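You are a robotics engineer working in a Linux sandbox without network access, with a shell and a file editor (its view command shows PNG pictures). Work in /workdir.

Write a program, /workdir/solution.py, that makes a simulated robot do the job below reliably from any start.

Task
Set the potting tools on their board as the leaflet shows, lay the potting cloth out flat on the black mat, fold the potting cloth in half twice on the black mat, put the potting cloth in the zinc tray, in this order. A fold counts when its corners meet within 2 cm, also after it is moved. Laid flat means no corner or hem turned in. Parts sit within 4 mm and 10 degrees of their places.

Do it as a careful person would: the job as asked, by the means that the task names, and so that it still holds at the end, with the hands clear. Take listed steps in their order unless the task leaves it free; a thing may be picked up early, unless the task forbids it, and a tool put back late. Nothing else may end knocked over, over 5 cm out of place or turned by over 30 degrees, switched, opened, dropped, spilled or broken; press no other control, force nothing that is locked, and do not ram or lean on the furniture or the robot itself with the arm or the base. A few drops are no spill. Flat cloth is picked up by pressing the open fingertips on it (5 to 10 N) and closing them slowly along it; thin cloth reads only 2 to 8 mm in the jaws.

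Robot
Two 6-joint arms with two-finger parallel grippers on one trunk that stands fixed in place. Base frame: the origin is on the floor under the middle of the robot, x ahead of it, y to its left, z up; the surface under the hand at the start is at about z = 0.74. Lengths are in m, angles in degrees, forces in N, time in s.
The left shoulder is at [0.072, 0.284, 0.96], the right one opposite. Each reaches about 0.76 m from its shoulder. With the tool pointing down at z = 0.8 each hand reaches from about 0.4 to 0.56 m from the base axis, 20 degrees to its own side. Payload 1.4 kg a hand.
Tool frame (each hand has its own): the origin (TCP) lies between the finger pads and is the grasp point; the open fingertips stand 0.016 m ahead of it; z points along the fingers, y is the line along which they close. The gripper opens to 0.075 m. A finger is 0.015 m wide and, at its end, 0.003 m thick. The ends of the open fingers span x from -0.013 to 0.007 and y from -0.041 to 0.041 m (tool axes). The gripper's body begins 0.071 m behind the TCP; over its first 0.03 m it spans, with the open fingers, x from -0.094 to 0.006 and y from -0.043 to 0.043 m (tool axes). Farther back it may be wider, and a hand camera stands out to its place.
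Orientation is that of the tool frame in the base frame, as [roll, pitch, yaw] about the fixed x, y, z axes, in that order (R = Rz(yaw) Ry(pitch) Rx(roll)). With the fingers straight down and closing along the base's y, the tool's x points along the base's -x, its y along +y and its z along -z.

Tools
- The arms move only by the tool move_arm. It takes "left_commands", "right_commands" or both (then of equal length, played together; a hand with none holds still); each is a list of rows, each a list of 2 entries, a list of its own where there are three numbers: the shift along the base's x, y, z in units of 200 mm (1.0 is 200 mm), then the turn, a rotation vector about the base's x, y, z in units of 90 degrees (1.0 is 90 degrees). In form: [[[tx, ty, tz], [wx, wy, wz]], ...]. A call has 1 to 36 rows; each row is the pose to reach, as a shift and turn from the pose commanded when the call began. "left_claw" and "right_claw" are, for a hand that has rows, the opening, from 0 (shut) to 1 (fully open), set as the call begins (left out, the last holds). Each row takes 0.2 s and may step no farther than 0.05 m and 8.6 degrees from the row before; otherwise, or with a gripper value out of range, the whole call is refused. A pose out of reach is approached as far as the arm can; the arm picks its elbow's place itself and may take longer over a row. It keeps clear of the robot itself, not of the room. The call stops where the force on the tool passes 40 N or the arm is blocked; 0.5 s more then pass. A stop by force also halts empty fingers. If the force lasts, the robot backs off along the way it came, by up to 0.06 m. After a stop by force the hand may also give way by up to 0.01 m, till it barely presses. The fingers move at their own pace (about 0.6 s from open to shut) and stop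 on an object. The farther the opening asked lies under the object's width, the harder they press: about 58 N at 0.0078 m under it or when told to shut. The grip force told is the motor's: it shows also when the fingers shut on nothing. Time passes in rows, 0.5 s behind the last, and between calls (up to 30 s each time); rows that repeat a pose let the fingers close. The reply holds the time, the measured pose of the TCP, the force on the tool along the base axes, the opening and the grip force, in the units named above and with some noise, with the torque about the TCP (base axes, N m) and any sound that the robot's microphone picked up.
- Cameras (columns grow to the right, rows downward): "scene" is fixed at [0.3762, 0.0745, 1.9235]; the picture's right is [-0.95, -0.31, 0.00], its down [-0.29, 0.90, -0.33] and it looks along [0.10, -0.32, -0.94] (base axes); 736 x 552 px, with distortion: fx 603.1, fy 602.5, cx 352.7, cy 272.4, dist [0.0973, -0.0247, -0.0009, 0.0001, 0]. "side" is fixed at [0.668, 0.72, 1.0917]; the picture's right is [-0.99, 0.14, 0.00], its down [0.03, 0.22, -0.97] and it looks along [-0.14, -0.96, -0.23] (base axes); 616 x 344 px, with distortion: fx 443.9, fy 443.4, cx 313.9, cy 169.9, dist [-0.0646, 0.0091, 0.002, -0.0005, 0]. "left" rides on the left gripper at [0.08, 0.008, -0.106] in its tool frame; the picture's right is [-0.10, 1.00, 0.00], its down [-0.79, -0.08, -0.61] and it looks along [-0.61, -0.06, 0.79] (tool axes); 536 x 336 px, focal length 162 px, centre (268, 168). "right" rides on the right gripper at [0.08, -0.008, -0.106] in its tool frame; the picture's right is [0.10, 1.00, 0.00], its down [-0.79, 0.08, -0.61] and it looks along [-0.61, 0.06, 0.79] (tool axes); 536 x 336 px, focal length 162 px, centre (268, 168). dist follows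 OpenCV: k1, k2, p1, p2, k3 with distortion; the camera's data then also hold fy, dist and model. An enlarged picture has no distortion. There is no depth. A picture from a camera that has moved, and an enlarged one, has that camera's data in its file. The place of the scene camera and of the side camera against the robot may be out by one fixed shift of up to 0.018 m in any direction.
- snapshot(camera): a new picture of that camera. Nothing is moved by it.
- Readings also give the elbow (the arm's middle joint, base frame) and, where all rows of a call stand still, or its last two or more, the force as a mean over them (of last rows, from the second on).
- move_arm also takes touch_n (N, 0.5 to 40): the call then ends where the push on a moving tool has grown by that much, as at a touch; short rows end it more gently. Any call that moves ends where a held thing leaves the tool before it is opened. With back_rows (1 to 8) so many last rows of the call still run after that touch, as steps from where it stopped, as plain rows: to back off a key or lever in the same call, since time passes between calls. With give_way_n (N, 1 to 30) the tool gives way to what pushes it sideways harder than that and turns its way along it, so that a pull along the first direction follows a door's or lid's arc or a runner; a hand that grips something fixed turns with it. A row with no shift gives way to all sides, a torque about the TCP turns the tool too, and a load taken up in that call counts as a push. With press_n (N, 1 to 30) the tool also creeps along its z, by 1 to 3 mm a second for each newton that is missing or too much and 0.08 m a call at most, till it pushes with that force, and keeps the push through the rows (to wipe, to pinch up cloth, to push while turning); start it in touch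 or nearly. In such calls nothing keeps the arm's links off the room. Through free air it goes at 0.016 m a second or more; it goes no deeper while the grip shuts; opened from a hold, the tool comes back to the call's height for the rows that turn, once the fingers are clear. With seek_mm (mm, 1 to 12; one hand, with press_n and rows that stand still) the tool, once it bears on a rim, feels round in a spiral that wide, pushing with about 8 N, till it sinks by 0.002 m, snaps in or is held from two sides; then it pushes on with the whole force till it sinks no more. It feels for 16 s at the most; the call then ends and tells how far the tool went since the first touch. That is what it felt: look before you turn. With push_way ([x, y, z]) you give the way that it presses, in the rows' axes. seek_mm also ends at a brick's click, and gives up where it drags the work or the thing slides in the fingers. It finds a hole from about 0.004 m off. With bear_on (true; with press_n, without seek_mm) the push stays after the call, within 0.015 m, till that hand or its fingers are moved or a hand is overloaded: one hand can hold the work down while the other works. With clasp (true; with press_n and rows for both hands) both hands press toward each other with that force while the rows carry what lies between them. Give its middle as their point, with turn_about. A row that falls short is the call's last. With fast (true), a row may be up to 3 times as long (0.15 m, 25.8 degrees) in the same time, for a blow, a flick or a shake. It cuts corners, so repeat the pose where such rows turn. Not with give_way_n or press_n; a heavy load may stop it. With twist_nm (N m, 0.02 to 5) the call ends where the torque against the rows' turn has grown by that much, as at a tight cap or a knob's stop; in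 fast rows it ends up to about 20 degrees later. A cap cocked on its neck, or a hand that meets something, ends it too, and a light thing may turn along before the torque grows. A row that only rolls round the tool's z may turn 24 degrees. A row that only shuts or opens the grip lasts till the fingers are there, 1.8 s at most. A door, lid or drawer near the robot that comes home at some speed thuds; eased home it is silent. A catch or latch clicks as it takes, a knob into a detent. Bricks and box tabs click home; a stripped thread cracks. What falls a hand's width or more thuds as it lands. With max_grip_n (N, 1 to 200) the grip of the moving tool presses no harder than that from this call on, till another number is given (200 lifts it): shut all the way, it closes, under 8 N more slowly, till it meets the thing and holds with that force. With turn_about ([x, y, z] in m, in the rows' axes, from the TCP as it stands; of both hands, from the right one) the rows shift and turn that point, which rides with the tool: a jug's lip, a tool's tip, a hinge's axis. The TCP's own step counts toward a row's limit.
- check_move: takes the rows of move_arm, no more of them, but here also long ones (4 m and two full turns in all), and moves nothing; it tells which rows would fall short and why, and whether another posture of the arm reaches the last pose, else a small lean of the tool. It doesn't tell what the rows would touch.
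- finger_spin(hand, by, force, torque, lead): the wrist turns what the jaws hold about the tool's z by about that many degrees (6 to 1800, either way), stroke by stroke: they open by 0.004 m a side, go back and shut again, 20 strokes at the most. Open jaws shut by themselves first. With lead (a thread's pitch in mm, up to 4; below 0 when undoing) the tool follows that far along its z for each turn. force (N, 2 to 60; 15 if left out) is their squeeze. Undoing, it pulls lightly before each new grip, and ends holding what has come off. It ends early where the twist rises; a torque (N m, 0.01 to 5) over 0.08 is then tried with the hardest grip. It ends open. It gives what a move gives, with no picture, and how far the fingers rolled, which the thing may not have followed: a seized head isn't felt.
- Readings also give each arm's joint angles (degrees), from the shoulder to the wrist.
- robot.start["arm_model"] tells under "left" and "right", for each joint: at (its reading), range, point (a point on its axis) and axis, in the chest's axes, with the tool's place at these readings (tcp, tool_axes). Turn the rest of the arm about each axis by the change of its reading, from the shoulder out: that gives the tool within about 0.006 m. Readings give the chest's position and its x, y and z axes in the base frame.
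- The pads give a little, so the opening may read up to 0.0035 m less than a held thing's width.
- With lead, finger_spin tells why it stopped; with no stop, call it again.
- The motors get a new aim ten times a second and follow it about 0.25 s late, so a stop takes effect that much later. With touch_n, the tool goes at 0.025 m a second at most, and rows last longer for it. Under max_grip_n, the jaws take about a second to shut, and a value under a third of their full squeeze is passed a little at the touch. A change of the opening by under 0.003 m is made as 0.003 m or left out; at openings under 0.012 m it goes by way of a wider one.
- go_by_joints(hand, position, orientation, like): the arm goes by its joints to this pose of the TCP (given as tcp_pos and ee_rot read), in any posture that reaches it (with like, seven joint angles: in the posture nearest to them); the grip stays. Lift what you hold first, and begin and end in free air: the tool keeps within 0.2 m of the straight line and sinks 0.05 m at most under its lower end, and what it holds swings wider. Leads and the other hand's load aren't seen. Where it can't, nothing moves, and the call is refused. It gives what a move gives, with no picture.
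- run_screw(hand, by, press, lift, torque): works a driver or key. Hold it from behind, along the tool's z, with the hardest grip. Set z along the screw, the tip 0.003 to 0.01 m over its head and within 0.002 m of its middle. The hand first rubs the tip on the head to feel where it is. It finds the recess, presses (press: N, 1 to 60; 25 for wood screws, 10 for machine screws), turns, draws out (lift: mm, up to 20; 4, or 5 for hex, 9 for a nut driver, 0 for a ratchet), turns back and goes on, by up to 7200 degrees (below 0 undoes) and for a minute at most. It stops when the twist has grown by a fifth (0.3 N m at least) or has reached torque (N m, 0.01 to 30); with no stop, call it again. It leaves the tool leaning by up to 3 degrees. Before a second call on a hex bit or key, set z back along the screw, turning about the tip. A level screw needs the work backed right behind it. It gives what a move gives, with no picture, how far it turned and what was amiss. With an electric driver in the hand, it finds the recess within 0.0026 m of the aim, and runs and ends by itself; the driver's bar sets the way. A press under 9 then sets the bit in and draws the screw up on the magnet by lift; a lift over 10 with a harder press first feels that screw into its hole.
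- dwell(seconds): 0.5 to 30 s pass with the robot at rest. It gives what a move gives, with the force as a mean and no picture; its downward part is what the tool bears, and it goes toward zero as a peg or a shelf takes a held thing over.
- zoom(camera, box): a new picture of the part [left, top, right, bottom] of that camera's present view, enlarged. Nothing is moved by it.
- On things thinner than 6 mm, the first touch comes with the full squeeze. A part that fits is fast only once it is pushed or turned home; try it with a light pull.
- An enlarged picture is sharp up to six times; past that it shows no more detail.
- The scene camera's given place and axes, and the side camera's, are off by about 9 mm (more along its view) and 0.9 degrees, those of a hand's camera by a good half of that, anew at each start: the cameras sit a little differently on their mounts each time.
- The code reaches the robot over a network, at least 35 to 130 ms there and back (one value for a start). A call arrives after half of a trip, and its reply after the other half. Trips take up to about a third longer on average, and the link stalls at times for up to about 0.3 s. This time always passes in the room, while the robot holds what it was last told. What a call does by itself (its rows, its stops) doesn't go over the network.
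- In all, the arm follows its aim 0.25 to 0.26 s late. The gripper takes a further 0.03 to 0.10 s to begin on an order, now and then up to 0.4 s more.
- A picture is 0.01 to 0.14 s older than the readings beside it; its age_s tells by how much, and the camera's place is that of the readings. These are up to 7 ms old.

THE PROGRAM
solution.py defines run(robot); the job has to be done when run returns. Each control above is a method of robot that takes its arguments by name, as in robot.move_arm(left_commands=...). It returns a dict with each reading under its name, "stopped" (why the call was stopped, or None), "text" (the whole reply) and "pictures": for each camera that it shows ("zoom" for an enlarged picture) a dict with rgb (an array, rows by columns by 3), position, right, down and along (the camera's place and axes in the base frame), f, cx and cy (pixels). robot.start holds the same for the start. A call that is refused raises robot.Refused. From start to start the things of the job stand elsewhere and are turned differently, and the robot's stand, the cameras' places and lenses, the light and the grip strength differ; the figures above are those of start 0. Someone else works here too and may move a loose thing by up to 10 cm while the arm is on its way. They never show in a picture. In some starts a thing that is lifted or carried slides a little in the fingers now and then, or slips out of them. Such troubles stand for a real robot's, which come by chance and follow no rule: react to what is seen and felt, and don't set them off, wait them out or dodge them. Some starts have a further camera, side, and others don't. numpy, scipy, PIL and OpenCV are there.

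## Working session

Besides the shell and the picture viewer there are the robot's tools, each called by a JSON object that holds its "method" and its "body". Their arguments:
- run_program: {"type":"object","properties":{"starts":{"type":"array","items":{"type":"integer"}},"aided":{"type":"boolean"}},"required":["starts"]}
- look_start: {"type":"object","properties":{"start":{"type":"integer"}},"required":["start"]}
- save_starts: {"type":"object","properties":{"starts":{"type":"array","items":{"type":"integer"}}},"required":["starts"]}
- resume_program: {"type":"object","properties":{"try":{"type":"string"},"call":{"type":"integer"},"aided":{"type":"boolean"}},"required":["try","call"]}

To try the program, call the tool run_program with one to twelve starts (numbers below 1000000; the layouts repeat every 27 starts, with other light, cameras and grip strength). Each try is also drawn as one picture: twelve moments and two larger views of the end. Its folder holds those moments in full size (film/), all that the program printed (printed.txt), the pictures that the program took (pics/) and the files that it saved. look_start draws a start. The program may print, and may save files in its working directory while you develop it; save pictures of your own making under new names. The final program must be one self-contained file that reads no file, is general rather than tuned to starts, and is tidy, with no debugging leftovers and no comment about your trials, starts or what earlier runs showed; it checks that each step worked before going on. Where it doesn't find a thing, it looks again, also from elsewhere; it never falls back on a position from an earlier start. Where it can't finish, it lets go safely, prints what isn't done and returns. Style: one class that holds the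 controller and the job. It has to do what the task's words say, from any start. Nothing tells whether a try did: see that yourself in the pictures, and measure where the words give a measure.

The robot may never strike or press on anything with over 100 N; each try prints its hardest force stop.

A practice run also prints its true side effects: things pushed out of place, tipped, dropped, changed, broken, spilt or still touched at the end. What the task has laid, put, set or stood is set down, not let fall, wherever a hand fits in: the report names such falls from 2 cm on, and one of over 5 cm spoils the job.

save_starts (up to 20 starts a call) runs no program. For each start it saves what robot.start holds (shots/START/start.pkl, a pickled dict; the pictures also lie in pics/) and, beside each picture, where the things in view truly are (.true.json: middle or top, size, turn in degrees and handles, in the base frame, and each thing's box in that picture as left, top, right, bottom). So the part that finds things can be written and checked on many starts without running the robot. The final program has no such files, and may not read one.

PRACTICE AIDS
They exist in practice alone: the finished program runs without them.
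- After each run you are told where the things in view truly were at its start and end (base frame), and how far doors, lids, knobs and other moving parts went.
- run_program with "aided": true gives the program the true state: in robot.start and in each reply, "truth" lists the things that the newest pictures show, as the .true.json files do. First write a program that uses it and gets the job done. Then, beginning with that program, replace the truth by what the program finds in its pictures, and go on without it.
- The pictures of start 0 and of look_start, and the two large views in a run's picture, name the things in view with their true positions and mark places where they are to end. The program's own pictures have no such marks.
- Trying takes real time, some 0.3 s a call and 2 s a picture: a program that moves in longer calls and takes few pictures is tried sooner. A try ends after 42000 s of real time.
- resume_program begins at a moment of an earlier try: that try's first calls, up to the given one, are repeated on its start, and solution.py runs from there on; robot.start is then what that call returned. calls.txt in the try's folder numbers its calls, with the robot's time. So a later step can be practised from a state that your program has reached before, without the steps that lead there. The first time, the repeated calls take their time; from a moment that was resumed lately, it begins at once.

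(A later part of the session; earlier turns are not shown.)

View /workdir/tmp/m.png

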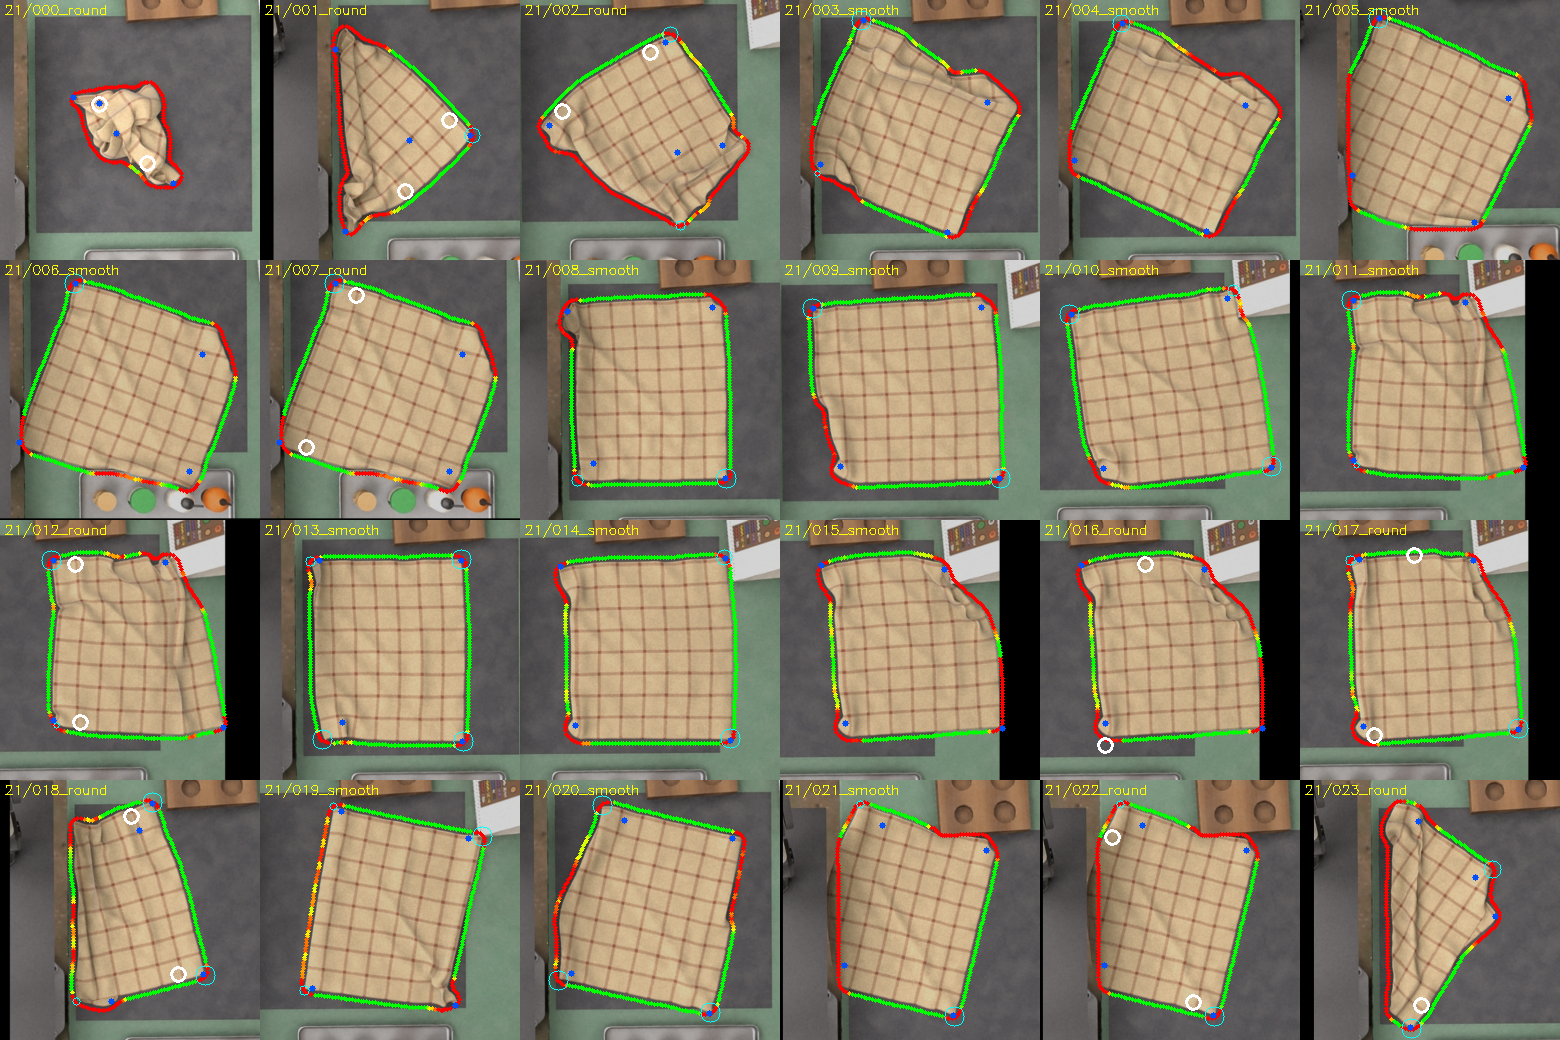

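```bash
cd /workdir && for s in 21 17 24 18; do echo == $s; grep -E "ROUND|corner dist|pinch |stretch|lay way|SMOOTH|stroke" runs/059_start$s/dev.txt | awk '/ROUND/{buf=""} {buf=buf"\n"$0} /SMOOTH/{print buf; buf=""}' | grep -v '^$' | cut -c1-170 | head -42; done
```

```text
== 21
ROUND 002_round share 0.67 {'left': '1.0', 'right': '1.0'} open 0.67 tshort [79, 132, 281, 104] z [1, 1, 1, 1] t 234 n 133
   corner dist [36, 243, 215, 262]
   pinch left lean 0 0.0025 [[0, 0, 2], [0, -1, 0], [-3, -1, 1]]
   corner dist [218, 336, 253, 39]
   pinch right lean 12 0.0026 [[-3, 0, 4], [-1, 0, 1], [-1, 3, 2]]
   stretch 0.203 -> 0.263 0.224 0.0025 0.0025
   lay way 160 cost 0.18 14.9 drag 0.07 len 0.39 [array([0.303, 0.341]), array([0.236, 0.153])]
SMOOTH 003_smooth share 0.816 flaw 57 astray 130 [30, 11, 12, 3] [5, 3, 16, 18] [21, 57, 7, 55] [59, 39] open 0.82 tshort [64, 67, 93, 78] z [1, 9, 1, -1] t 309
   stroke left [71. 81.  0.] 0 [[-2, -1, 1], [-3, -1, 1], [42, 50, 4]]
SMOOTH 004_smooth share 0.796 flaw 69 astray 132 [26, 3, 14, 4] [2, 2, 10, 14] [29, 69, 2, 59] [57, 53] open 0.79 tshort [76, 70, 102, 64] z [1, 9, 1, -1] t 331
   stroke left [-77. -94.   0.] 0 [[-2, 1, 3], [-2, 1, 2], [-80, -95, 3]]
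SMOOTH 005_smooth share 0.840 flaw 83 astray 193 [83, 37, 40, 3] [51, 19, 9, 69] [38, 24, 3, -11] [11, 29] open 0.87 tshort [36, 62, 110, 92] z [1, 3, 1, -83] t 352
   stroke left [ 85. -18.   0.] 0 [[-1, 0, 4], [-1, 0, 3], [92, -20, 2]]
SMOOTH 006_smooth share 0.909 flaw 51 astray 170 [22, 5, 51, 3] [3, 30, 23, 9] [-5, 49, -1, 11] [0, 38] open 0.91 tshort [25, 75, 132, 18] z [1, 4, 3, -8] t 376
ROUND 007_round share 0.91 {'left': '1.0', 'right': '1.0'} open 0.91 tshort [25, 75, 132, 18] z [1, 4, 3, -8] t 376 n 207
   corner dist [52, 250, 411, 344]
   pinch left lean 0 0.0024 [[-2, 0, 3], [-3, -1, 2], [4, 0, 2]]
   corner dist [328, 370, 298, 59]
   pinch right lean 0 0.0022 [[-2, -3, 2], [-2, -3, 1], [-3, -3, 1]]
   stretch 0.307 -> 0.397 0.357 0.0023 0.0022
   lay way -180 cost 0.01 9.1 drag 0.07 len 0.32 [array([0.251, 0.367]), array([0.253, 0.034])]
SMOOTH 008_smooth share 0.831 flaw 66 astray 82 [6, 1, 20, 1] [0, 2, 2, 10] [66, -2, 58, 10] [46, 44] open 0.84 tshort [55, 75, 19, 100] z [-1, 1, 5, 6] t 448
   stroke left [117.   2.   0.] 0 [[1, -1, 3], [0, -1, 2], [124, 2, 1]]
SMOOTH 009_smooth share 0.954 flaw 38 astray 63 [14, 2, 20, 3] [1, 3, 2, 10] [38, -3, -1, 8] [25, 6] open 0.96 tshort [43, 27, 18, 44] z [1, 1, 4, 1] t 470
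   stroke left [87.  3.  0.] 0 [[0, -2, 4], [1, -1, 3], [92, -7, -1]]
SMOOTH 010_smooth share 0.950 flaw 32 astray 131 [30, 1, 4, 3] [14, 2, 2, 16] [4, 3, 32, 10] [26, 8] open 0.95 tshort [49, 49, 14, 26] z [1, -1, 1, 1] t 492
   stroke left [79. 17.  0.] 0 [[2, 0, 3], [1, 0, 2], [87, 16, -1]]
SMOOTH 011_smooth share 0.799 flaw 85 astray 188 [16, 22, 34, 3] [14, 28, 7, 12] [18, 2, 85, 23] [74, 18] open 0.80 tshort [45, 142, 13, 24] z [1, -1, 3, 1] t 513
ROUND 012_round share 0.80 {'left': '1.0', 'right': '1.0'} open 0.80 tshort [45, 142, 13, 24] z [1, -1, 3, 1] t 513 n 278
   corner dist [52, 183, 454, 326]
   pinch left lean 0 0.0026 [[1, 0, 2], [0, -1, 0], [-3, -1, 0]]
   corner dist [327, 375, 294, 59]
   pinch right lean 20 0.0024 [[0, 0, 4], [-1, -1, 1], [2, 0, 3]]
   stretch 0.306 -> 0.366 0.339 0.0026 0.0024
   lay way -180 cost 0.01 8.7 drag 0.07 len 0.33 [array([0.26 , 0.362]), array([0.262, 0.039])]
SMOOTH 013_smooth share 0.826 flaw 82 astray 74 [3, 2, 3, 6] [4, 0, 3, 8] [82, -3, 61, 5] [58, 39] open 0.84 tshort [37, 82, 0, 123] z [1, 1, 4, 8] t 578
   stroke left [135.   2.   0.] 0 [[0, -1, 4], [2, -1, 3], [141, -1, 1]]
SMOOTH 014_smooth share 0.884 flaw 51 astray 95 [6, 1, 5, 4] [0, 0, 5, 3] [47, -2, 51, 12] [37, 37] open 0.90 tshort [45, 34, -1, 52] z [1, -1, 3, 1] t 601
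   stroke left [98. 28.  0.] 0 [[1, -1, 4], [0, -1, 2], [105, 27, 1]]
SMOOTH 015_smooth share 0.796 flaw 87 astray 214 [6, 8, 87, 7] [1, 70, 58, 6] [44, 10, 52, 8] [46, 33] open 0.80 tshort [44, 121, 25, 51] z [1, -1, 2, 1] t 625
ROUND 018_round share 0.60 {'left': '1.0', 'right': '1.0'} open 0.61 tshort [15, 314, 4, 176] z [1, 1, 2, 15] t 714 n 382
   corner dist [33, 55, 361, 384]
== 17
ROUND 005_round share 0.75 {'left': '1.0', 'right': '1.0'} open 0.75 tshort [100, 9, 67, 204] z [-1, 1, 7, 1] t 434 n 232
   corner dist [357, 48, 261, 156]
   pinch left lean 0 0.0 [[-1, 2, 0], [-3, 2, -1], [-3, 4, -1]]
   corner dist [338, 53, 271, 151]
   pinch left lean 0 0.0025 [[-2, -1, 2], [-3, -1, -2], [-4, 0, -2]]
   corner dist [59, 329, 391, 233]
   pinch right lean 32 0.0025 [[-2, 2, 5], [-5, 4, -1], [-4, 4, -1]]
   stretch 0.301 -> 0.361 0.330 0.0025 0.0025
   lay way -179 cost 0.01 10.4 drag 0.07 len 0.33 [array([0.287, 0.11 ]), array([ 0.292, -0.201])]
SMOOTH 006_smooth share 0.836 flaw 81 astray 105 [7, 3, 4, 7] [5, 0, 1, 7] [81, 4, 33, 21] [48, 50] open 0.84 tshort [78, 21, 28, 6] z [2, -1, 1, 1] t 518
   stroke right [133. -18.   0.] 0 [[1, 0, 4], [2, 0, 3], [133, -12, 0]]
SMOOTH 007_smooth share 0.969 flaw 23 astray 36 [1, 3, 3, 3] [6, 0, 0, 4] [23, 0, 2, 16] [9, 20] open 0.97 tshort [20, 20, 4, 2] z [4, 1, 1, 1] t 543
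   stroke left [-39.  36.   0.] 0 [[-1, 0, 2], [-2, 0, 1], [-28, 31, 1]]
SMOOTH 008_smooth share 0.992 flaw 20 astray 19 [0, 3, 5, 3] [4, 1, 0, 1] [20, 4, -4, 2] [6, 10] open 0.99 tshort [17, 5, 2, 5] z [5, 1, 1, 1] t 563
   stroke right [-26. -21.   0.] 0 [[-2, -1, 3], [-2, -1, 2], [-16, -17, 3]]
SMOOTH 009_smooth share 0.988 flaw 11 astray 12 [1, 3, 4, 3] [4, 0, 0, 2] [7, 9, 3, 0] [-2, 15] open 0.99 tshort [6, 3, 8, 11] z [2, 1, 1, 1] t 579
   stroke right [ 15. -19.   0.] 0 [[-1, 0, 2], [-1, 0, 0], [18, -15, 0]]
SMOOTH 010_smooth share 1.009 flaw 4 astray 12 [2, 3, 4, 3] [2, 1, 0, 3] [2, 0, -3, 1] [-1, 2] open 1.00 tshort [0, 5, 3, 1] z [2, 1, 1, 1] t 599
== 24
ROUND 003_round share 0.63 {'left': '1.0', 'right': '1.0'} open 0.64 tshort [150, 66, 59, 45] z [2, 1, 7, 18] t 336 n 193
   corner dist [257, 53, 321, 321]
   pinch left lean 0 0.0026 [[-2, -1, 2], [-2, 0, 1], [-2, -1, 1]]
   corner dist [434, 248, 59, 285]
   pinch right lean 0 0.0026 [[0, -1, 5], [-2, 0, 3], [0, 0, 4]]
   stretch 0.257 -> 0.317 0.291 0.0026 0.0026
   lay way 170 cost 0.15 11.2 drag 0.07 len 0.34 [array([0.262, 0.276]), array([0.214, 0.004])]
SMOOTH 004_smooth share 0.876 flaw 47 astray 53 [19, 23, 2, 4] [10, 6, 8, 12] [23, 6, 47, 20] [32, 35] open 0.87 tshort [17, 53, 55, 28] z [3, 1, 1, 1] t 404
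   stroke left [97.  3.  0.] 0 [[-1, 0, 4], [-1, 0, 3], [100, 2, 2]]
SMOOTH 005_smooth share 0.959 flaw 31 astray 63 [5, 1, 1, 4] [0, 0, 0, 8] [6, 13, 7, 31] [23, 18] open 0.96 tshort [11, 10, 37, 7] z [2, 1, 1, -1] t 428
   stroke right [-23. -76.   0.] 0 [[-3, -2, 1], [-3, -2, 1], [-24, -71, 0]]
SMOOTH 006_smooth share 0.961 flaw 19 astray 84 [3, 1, 2, 3] [0, 0, 0, 6] [5, 19, 19, 13] [18, 21] open 0.97 tshort [19, 23, 15, 3] z [3, 1, -1, -1] t 451
   stroke left [-32.  81.   0.] 0 [[-2, 0, 3], [-1, 1, 2], [-21, 81, 3]]
SMOOTH 007_smooth share 0.997 flaw 15 astray 49 [5, 2, 2, 4] [4, 0, 0, 5] [4, 15, 0, 1] [10, 4] open 0.99 tshort [16, 6, 7, 8] z [3, 1, 1, -1] t 475
   stroke left [ 3. 59.  0.] 0 [[1, -2, 2], [0, -2, 1], [9, 49, 1]]
SMOOTH 008_smooth share 0.991 flaw 8 astray 19 [4, 2, 2, 3] [1, 1, 0, 4] [4, 8, 1, 8] [6, 9] open 0.99 tshort [10, 5, 14, 6] z [3, 1, 1, 1] t 494
   stroke right [-27. -12.   0.] 0 [[-2, -2, 4], [-2, -2, 4], [-27, -14, 5]]
SMOOTH 009_smooth share 0.995 flaw 11 astray 15 [3, 2, 2, 3] [0, 1, 0, 4] [-2, 11, 5, 1] [1, 10] open 0.98 tshort [14, 9, 5, 2] z [3, 1, 1, 1] t 518
   stroke right [ 11. -11.   0.] 0 [[-1, -1, 2], [-1, -1, 0], [17, -5, 0]]
SMOOTH 010_smooth share 1.005 flaw 5 astray 21 [3, 2, 2, 3] [0, 3, 0, 5] [-2, 5, 0, 0] [2, 0] open 0.99 tshort [8, 6, 4, 1] z [3, 1, 1, 1] t 542
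   stroke left [-19.  23.   0.] 0 [[-3, -1, 3], [-3, -1, 3], [-14, 13, 3]]
SMOOTH 011_smooth share 1.010 flaw 6 astray 11 [4, 2, 2, 2] [0, 0, 0, 3] [-2, 6, -1, -2] [2, 0] open 0.99 tshort [8, 3, 2, 2] z [3, 1, 1, 1] t 557
== 18
ROUND 011_round share 0.51 {'left': '1.0', 'right': '1.0'} open 0.51 tshort [69, 47, 132, 39] z [-1, 7, 34, 9] t 792 n 446
   corner dist [428, 196, 47, 290]
   pinch left lean 0 0.0025 [[0, 0, 2], [0, 0, 0], [-1, -1, 0]]
   corner dist [265, 104, 290, 62]
   pinch right lean 16 0.0022 [[0, 0, 0], [-2, 0, -3], [-1, -2, -3]]
   stretch 0.255 -> 0.315 0.292 0.0025 0.0022
   lay way 169 cost 0.17 7.4 drag 0.07 len 0.34 [array([0.265, 0.298]), array([0.214, 0.024])]
SMOOTH 012_smooth share 0.840 flaw 86 astray 110 [10, 1, 5, 12] [2, 0, 7, 10] [86, 3, 12, 35] [68, 32] open 0.83 tshort [120, 11, 37, 37] z [4, 14, 24, 1] t 854
   stroke right [128. -42.   0.] 0 [[-2, -1, -1], [-3, -1, -2], [128, -41, 1]]
SMOOTH 013_smooth share 0.909 flaw 33 astray 108 [33, 1, 4, 3] [6, 0, 8, 30] [21, 7, 18, 16] [39, 6] open 0.91 tshort [83, 12, 25, 30] z [3, 12, 5, 1] t 878
   stroke left [67. -9.  0.] 0 [[0, -1, 5], [1, -1, 4], [70, -18, 1]]
SMOOTH 014_smooth share 0.946 flaw 40 astray 175 [40, 1, 4, 3] [9, 0, 3, 27] [10, 3, 10, 15] [22, 5] open 0.95 tshort [69, 7, 16, 43] z [2, 12, 5, 1] t 901
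   stroke left [-106.    9.    0.] 0 [[-2, 0, 2], [-2, 0, 1], [-96, 10, 3]]
SMOOTH 015_smooth share 0.941 flaw 36 astray 92 [36, 1, 3, 3] [7, 0, 2, 30] [21, 9, 4, 6] [30, -1] open 0.96 tshort [87, 12, 9, 25] z [3, 11, 4, 1] t 921
   stroke left [66. 19.  0.] 0 [[0, -1, 5], [1, -1, 3], [71, 16, 1]]
SMOOTH 016_smooth share 0.949 flaw 43 astray 171 [43, 1, 4, 2] [11, 0, 7, 27] [9, 4, 11, 9] [23, 1] open 0.96 tshort [71, 10, 16, 40] z [3, 12, 3, 1] t 946
   stroke left [-66.  47.   0.] 0 [[0, 0, 2], [-1, -1, 1], [-52, 45, 3]]
SMOOTH 017_smooth share 0.952 flaw 42 astray 120 [42, 1, 5, 3] [10, 2, 2, 30] [15, 11, -1, 1] [21, -2] open 0.96 tshort [79, 17, 7, 29] z [3, 13, 4, 1] t 967
```

```bash
cd /workdir
cat exp/r2.py; cat exp/clib.py; cat src/h_plan.py
```

```text
def run(robot):
    j=restore_from(robot,'/workdir/runs/055_start24/ck_62.pkl');guarded(body,j);times(j)
def pics(j,label,a,b):
    ims=[]
    for name in('scene','side'):
        c=camera_of(j.robot.snapshot(camera=name)['pictures'][name]) if name=='side' else j.scene
        r=j.picture(name,box_round(c,np.vstack([box_corners(p,.05) for p in (a,b)]) if name=='side' else box_corners(j.mat[:3,3]+[.04,0,0],[.27,.23,0]),0)).rgb;s=300/r.shape[0];ims.append(cv2.resize(r,None,fx=s,fy=s,interpolation=cv2.INTER_AREA))
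    im=np.hstack(ims)[:,:740];frame(np.pad(im,((0,0),(0,740-im.shape[1]),(0,0))),label);log(label,tshort(j),np.round(true_corners(j)[:,:2]*1e3).astype(int).tolist())
def body(j):
    j.picture('scene');way=direction(np.radians(170))
    held={h:NS(pose=pose(hand_axes(heading(way)+s*math.pi/2,0)),inward=heading(-way)) for h in HANDS for s in [max((1,-1),key=lambda s:hand_axes(heading(way)+s*math.pi/2,0)[:,1]@j.where(h)[:3,1])]}
    j.lay_down([NS(cost=0,way=way,side=-1,ends={'left':np.array([.287,.333]),'right':np.array([.228,.001])})],.32,held)
    a,b=j.tip('left'),j.tip('right');j.put_down();v=j.cloth_in_sight();s=squareness(v);pics(j,'laid',a,b)
    far=s.corners[np.argsort(s.corners@way)[:2]].mean(0)+.03*way
    for k in range(4):
        log(j.draw_cloth(far,-.04*way,gap=.06));far=far-.04*way;pics(j,'pull %d'%k,a,b)
    v=j.cloth_in_sight();dev_smooth(j,v,squareness(v),0)
def draw_view(v,truth=None):
    im=np.ascontiguousarray(v.rgb[::-1]);H=im.shape[0]
    def px(p): q=(np.asarray(p)[:2]-v.origin)/PLAN_STEP;return int(q[0]),int(H-1-q[1])
    for c in v.corners:
        col=(0,255,0) if c.own>.5 else (255,128,0) if c.own>.1 else (0,128,255)
        for s in c.sides: cv2.line(im,px(c.tip),px(c.tip+.02*s),col,1)
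    if truth is not None:
        for k,p in enumerate(truth): cv2.putText(im,str(k),px(p),0,.5,(0,255,255))
    for p in getattr(v,'marks',[]): cv2.circle(im,px(p),3,(255,0,255),-1)
    return im[60:-60,60:-60]
def true_corners(j): return np.array(j.robot.truth['potting cloth']['own_corners'])
def top(j,label=''):
    if not hasattr(j,'backdrop'): j.backdrop=None
    v=j.look_at_cloth();t=j.robot.truth['potting cloth'];C=true_corners(j)
    frame(draw_view(v,C),'%s %.2f %.2f'%(label,t['lies_open'],v.share))
    log(label,'corners',np.round(C*1e3).astype(int).tolist(),t['lies_open'],t['top_z'],'t %.0f'%j.reading['clock'],'n',j.robot.n)
    return v,C
def side(j,label='',name='side',box=None):
    frame(j.picture(name,box).rgb,label)
    log(label,'corners',np.round(true_corners(j)*1e3).astype(int).tolist(),'tips',j.tip('left'),j.tip('right'),j.gap('left'),j.gap('right'))
def side_zoom(j,label,p,half=.08):
    c=camera_of(j.robot.snapshot(camera='side')['pictures']['side']);side(j,label,'side',box_round(c,box_corners(p,half),0))
def hem_pinch(j,h,tip,u,n,gap=.035,inset=.006,end=.009):
    for k in range(3):
        p=tip+u*(gap/2+end)+n*(inset+.003*k)
        T,c=j.pinch_pose(h,p,heading(u),gap,.1);ok=j.pinch(h,T,gap)
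        log(h,'pinch cost %.1f'%c,'lean',round(np.degrees(np.arccos(-T[2,2]))),ok,j.gap(h),(j.pressed-apply(T,FINGERTIP))*1e3,(j.shut-apply(T,FINGERTIP))*1e3,(j.tip(h)-j.shut)*1e3)
        frame(j.picture(h,[188,90,348,190]).rgb,'lift')
        if ok: return True
        j.work_jaws([h],gap)
def dev_hang(j):
    j.robot.snapshot(camera='left');log('   hang',np.round(true_corners(j)*1e3).astype(int).tolist(),j.tip('left'),j.tip('right'))
def dev_end(j): pass
def tray_things(j):
    T=j.robot.truth;d={}
    for n,t in T.items():
        if 'size' in t and any(k in n for k in ('bottle','blower','tub','spool')): d[n]=[solid(pose(p=t['centre']),(0,0,t['size'][2]/2),t['size'][0]/2)]
        elif 'mini' in n: d[n]=[solid(flat_pose(*t['centre'],math.radians(t['yaw'])),np.array(t['size'])/2)]
    return d
def keep_view(j,v,k):
    pickle.dump(dict(origin=v.origin,tones=v.tones.astype(np.float16),unk=v.unk,rgb=v.rgb,truth=j.robot.truth['potting cloth']),open('v_%s.pkl'%k,'wb'))
def times(j): log('real',{k:round(v) for k,v in j.robot.real.items()},'cpu %.0f'%time.process_time())
def near_view(j,p,label,half=.07):
    v=j.look_at_cloth('scene',np.asarray(p)[:2],half);frame(cv2.resize(v.rgb[::-1],None,fx=2,fy=2),label);return v
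def nearest_hand(j,p,along,gap):
    o={h:j.pinch_pose(h,p[:2],along,gap) for h in HANDS};h=min(o,key=lambda h:o[h][1]+norm(p[:2]-SHOULDER[h][:2]));return h,o[h][0],o[h][1]
def misfit(j):
    C=true_corners(j);d={(a,b):round(norm(C[a]-C[b])*1e3) for a,b in itertools.combinations(range(4),2)};return {k:v for k,v in d.items() if v<90}
def sidepic(j,label,p,half=.2):
    if 'side' in j.gains:
        c=camera_of(j.robot.snapshot(camera='side')['pictures']['side']);frame(cv2.resize(j.picture('side',box_round(c,box_corners(p,half),0)).rgb,None,fx=.8,fy=.8),label)
def crease_fold(j,pts,along,L,ends,way,gap=.035,drag=.04,swing=0):
    axes={}
    for h,p in pts.items():
        T,c=j.pinch_pose(h,p,along,gap,.05);log(h,'cost',c);j.travel(h,shifted(T,.06*UP),gap,still=0)
        ok=j.pinch(h,T,gap);axes[h]=T[:3,:3]
        if not ok: return
    j.carry({h:[np.r_[p,MAT_Z+L+.035]] for h,p in pts.items()},free=False)
    mid=np.r_[np.mean(list(pts.values()),0),MAT_Z+L/2];sidepic(j,'hang',mid);dev_hang(j)
    R=turn([0,0,swing])
    log('lay',j.carry({h:j.lay_route(ends[h],way,L,drag) for h in pts},{h:[R@axes[h]]*5 for h in pts},free=False));sidepic(j,'laid',mid);dev_hang(j)
    j.let_go(list(pts),gap);j.park();v,C=top(j,'fold');log(misfit(j));sidepic(j,'free',mid)
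    return v,C

    # ------------------------------------------------------------ keeping clear

    def solids(self, skip=()):
        found = {"platform": [solid(pose(p=PLATFORM[0]), PLATFORM[1])]}
        found["table"] = [solid(pose(p=[0, 0, TABLE_Z - 0.1]), (3, 3, 0.1))]
        found.update(self.furniture(), **self.item_solids(), heap=self.heap)
        return [s for name, parts in found.items() if name not in skip for s in parts]

    def furniture(self):
        F = self.table_frame()
        rim = [solid(self.tray @ pose(p=[*(TRAY_HALF * side), 0]), (*np.where(side, 0.002, TRAY_HALF), TRAY_RIM))
               for side in ((1, 0), (-1, 0), (0, 1), (0, -1))]
        return {"board": [solid(shifted(self.board, -UP * 0.02), (*BOARD_HALF, 0.02))], "tray": rim,
                "leaflet": [solid(F @ pose(turn([0, 0.55, 0]), [0.38, 0.335, 0.1]), (0.06, 0.25, 0.17))],
                "wall": [solid(F @ pose(p=[0.97, 0, 0]), (0.5, 3, 3))]}

    def item_solids(self):
        return {item.name: [solid(self.poses[item.name] @ s.T, s.half, s.radius) for s in item.solids] for item in KIT if item.name in self.poses}

    def clearance(self, hand, T, q, gap, skip=(), load=None):
        """Least distance of an arm, at true tool poses T with angles q, from the things round it and the other arm."""
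        balls = hand_balls(gap) if load is None else np.vstack([hand_balls(gap), load])
        centres, solids = placed(T, balls[:, :3]), self.solids(skip)
        links, link_radii = arm_balls(hand, q)
        least = np.minimum(least_distance(solids, centres, balls[:, 3]), least_distance(solids, links, link_radii))
        if OTHER[hand] not in skip:
            other = OTHER[hand]
            theirs = hand_balls(self.gap(other))[::3]
            others, other_radii = arm_balls(other, self.motor_angles(other))
            others = np.vstack([others, apply(self.where(other), theirs[:, :3]), SHOULDER[other], SHOULDER[other] - 0.06 * UP])
            other_radii = np.r_[other_radii, theirs[:, 3] + 0.01, 0.06, 0.06]
            mine, radii = np.concatenate([centres[:, ::3], links], 1), np.r_[balls[::3, 3] + 0.01, link_radii]
            for centre, radius in zip(others, other_radii):
                least = np.minimum(least, (np.linalg.norm(mine - centre, axis=2) - radii).min(1) - radius)
        foot = solid(pose(p=SHOULDER[hand] - 0.05 * UP), (0, 0, 0.1), 0.055)
        return np.minimum(least, least_distance([foot], centres, balls[:, 3]))

    def pose_quality(self, hand, T, gap, skip=(), load=None):
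        """Joint slack and clearance for true tool poses; poses out of reach get no clearance."""
        q, slack = self.angles_for(hand, T)
        room, ok = np.full(len(T), -1.0), slack > 0.02
        if ok.any():
            room[ok] = self.clearance(hand, T[ok], q[ok], gap, skip, load)
        return slack, room

    def way_to(self, hand, goal, gap=0.0, load=None, skip=()):
        """Joint path to these motor angles, by way of a raised posture where the direct way is not clear."""
        start, width = self.motor_angles(hand), max(gap, self.gap(hand))

        def room(route):
            q = np.concatenate([np.linspace(a, b, int(np.abs(b - a).max() / 0.04) + 2) for a, b in zip(route, route[1:])])
            T = np.array([true_pose(hand, self.errors[hand], x, 0.0) for x in q])
            clear = self.clearance(hand, T, q, width, skip, load)
            from_start, to_goal = (np.linalg.norm(T[:, :3, 3] - T[i, :3, 3], axis=1) for i in (0, -1))
            wanted = np.minimum(0.03, np.minimum(clear[0] - 0.004 + 0.1 * from_start, clear[-1] - 0.004 + 0.1 * to_goal))
            return (clear - wanted).min()

        def raised(q, by):
            return np.clip(q - by * np.array([0, 1.0, 0.2, -0.8, 0, 0]), JOINT_LOW + 0.05, JOINT_HIGH - 0.05)

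        def folded(q):
            return np.r_[q[0], PARKED[1:4] - [0.25, 0, 0.25], PARKED[4], q[5]]

        routes = [[start, goal]] + [[start, raised((start + goal) / 2, by), goal] for by in (0.2, 0.45)]
        routes += [[start, raised(start, by), raised(goal, by), goal] for by in (0.2, 0.45)]
        routes += [[start, raised(start, 0.25), folded(start), folded(goal), raised(goal, 0.25), goal]]
        route = next((r for r in routes if room(r) >= 0), None) or max(routes, key=room)
        return [q for a, b in zip(route, route[1:]) for q in self.swing(hand, b, a)]

    def travel(self, hand, T, gap=None, load=None, skip=(), **options):
        """Takes an arm clear of everything to a tool pose, setting its opening on the way."""
        path = self.way_to(hand, self.angles_for(hand, T)[0], gap or 0.0, load, skip)
        return self.play({hand: path}, None if gap is None else {hand: gap}, free=True, **options)

    def park(self, hands=HANDS):
        """Folds arms out to their sides, clear of the table and of the scene camera's view."""
        hands = [h for h in hands if np.abs(self.motor_angles(h) - PARKED).max() > 0.1]
        if hands:
            self.play({h: self.way_to(h, PARKED) if self.mat is not None else self.swing(h, PARKED) for h in hands}, free=True)

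    def arms_apart(self, poses, gap=0.01):
        """Least distance between the two arms at these tool poses (n x 4 x 4 for each)."""
        balls, sets = hand_balls(gap)[::2], []
        for h in HANDS:
            links, radii = arm_balls(h, self.angles_for(h, poses[h])[0])
            sets.append(np.concatenate([placed(poses[h], balls[:, :3]), links], 1))
        radii, (a, b) = np.r_[balls[:, 3] + 0.004, radii], sets
        squares = (a ** 2).sum(2)[:, :, None] + (b ** 2).sum(2)[:, None] - 2 * a @ b.transpose(0, 2, 1)
        return (np.sqrt(np.maximum(squares, 0)) - radii[:, None] - radii).min((1, 2))

    def tip(self, hand):
        return apply(self.where(hand), FINGERTIP)

    def plan_carry(self, hand, points, start, wishes, hinge=None, others=None):
        """Tool poses, near the wished axes, that lead the fingertips from a start pose through points; and their cost.

        A hinge is the tool axis that lies along a held crease; others are the other hand's poses at the same times."""
        last, body = self.angles_for(hand, start)[0][None], hand_balls(0.01)
        body, turns = body[body[:, 2] < -0.005], NEAR_TURNS if hinge is None else hinge_turns(hinge)
        totals, layers = np.zeros(1), []
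        for i, (p, wish) in enumerate(zip(points, wishes)):
            if hinge is None:
                T = tip_poses(np.concatenate([wish @ turns, turn([0, 0, heading(p - SHOULDER[hand])]) @ STANCES]), p)
                cost = 0.7 * (2 - T[:, :3, 1] @ wish[:, 1] - T[:, :3, 2] @ wish[:, 2])
            else:
                T = tip_poses(wish @ turns, p)
                cost = 6 * (1 - T[:, :3, :3] @ hinge @ (wish @ hinge)) + (6 if i == len(points) - 1 else 2.5 if i > len(points) - 7 else 0.5) * (1 - T[:, :3, 2] @ wish[:, 2])
            q, slack = self.angles_for(hand, T)
            cost += 3 * np.maximum(0.2 - slack, 0)
            best = np.argsort(cost + 100 * (slack < 0.04))[:min(250, (slack >= 0.04).sum())]
            if not len(best):
                return None, math.inf
            T, q = T[best], q[best]
            room = self.clearance(hand, T, q, 0.01, skip=("table", OTHER[hand]))
            room = np.minimum(room, (placed(T, body[:, :3])[..., 2] - body[:, 3]).min(1) - MAT_Z + 0.018)
            cost = cost[best] + 60 * np.maximum(0.028 - room, 0) + 50 * (room < 0.008)
            if others is not None:
                cost += crowding(self.arms_apart({hand: T, OTHER[hand]: others[i][None]})) / 2
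            steps = totals + 3 * (((q[:, None] - last) * [1, 1, 1, 1, 1, 0.6]) ** 2).sum(2)
            layers.append((T, steps.argmin(1)))
            totals, last = steps.min(1) + cost, q
        k, poses = totals.argmin(), []
        for T, back in layers[::-1]:
            poses.insert(0, T[k])
            k = back[k]
        return poses, float(totals.min())

    def follow(self, plans, step=0.03, **options):
        """Leads one or both hands through their poses in step with each other."""
        last, paths = {h: self.where(h) for h in plans}, {h: [] for h in plans}
        for goals in zip(*plans.values()):
            goals = dict(zip(plans, goals))
            count = max(len(self.line(h, goals[h], step, last[h])) for h in plans)
            for h in plans:
                between = [blend(last[h], goals[h], (i + 1) / count) for i in range(count)]
                tips = np.linspace(apply(last[h], FINGERTIP), apply(goals[h], FINGERTIP), count + 1)[1:]
                paths[h] += list(self.angles_for(h, tip_poses(np.array(between)[:, :3, :3], tips))[0])
            last = goals
        return self.play(paths, **{"free": True, **options})

    def plan_routes(self, starts, routes, axes=None, creased=False):
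        """Plans the fingertips' polylines from start poses; axes are the wished tool axes at their corners."""
        plans, costs, tasks = {}, {}, {}
        points, at = waypoints([[apply(starts[h], FINGERTIP), *routes[h]] for h in routes], 0.06)
        for h, p in zip(routes, points):
            marks = [pose(R) for R in [starts[h][:3, :3], *(axes[h] if axes else [starts[h][:3, :3]] * len(routes[h]))]]
            wishes = [blend(marks[math.ceil(s) - 1], marks[math.ceil(s)], s - math.ceil(s) + 1)[:3, :3] for s in at]
            tasks[h] = (h, p, starts[h], wishes, unit(np.cross(starts[h][:3, 1], UP)) @ starts[h][:3, :3] if creased else None)
            plans[h], costs[h] = self.plan_carry(*tasks[h])
            if costs[h] >= 50:
                return plans, costs[h]
        if len(plans) == 2 and crowding(self.arms_apart({h: np.array(plans[h]) for h in HANDS})).any():
            for h in (*HANDS, HANDS[0]):
                plans[h], costs[h] = self.plan_carry(*tasks[h], plans[OTHER[h]])
        return plans, sum(costs.values())

    def carry(self, routes, axes=None, step=0.03, **options):
        """Leads the fingertips of one or both hands along polylines; returns False if there is no clear way."""
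        plans, cost = self.plan_routes({h: self.where(h) for h in routes}, routes, axes)
        if cost < 50:
            self.follow(plans, step, **options)
        return cost < 50

    def passable(self, plans):
        """Whether the robot itself finds the hands' way through these poses clear of its body and of its other arm."""
        rows = {}
        for h, poses in plans.items():
            origin = tool_pose(h, self.aim[h])
            goals = [tool_pose(h, q) for q in self.angles_for(h, np.array(poses))[0]]
            rows[h + "_commands"] = [(pose_change(origin, T) / ROW_UNITS[:, None]).tolist() for T in goals[:36]]
        try:
            return shortfall(self.robot.check_move(**rows)) < 0.004
        except self.robot.Refused:
            return True
```

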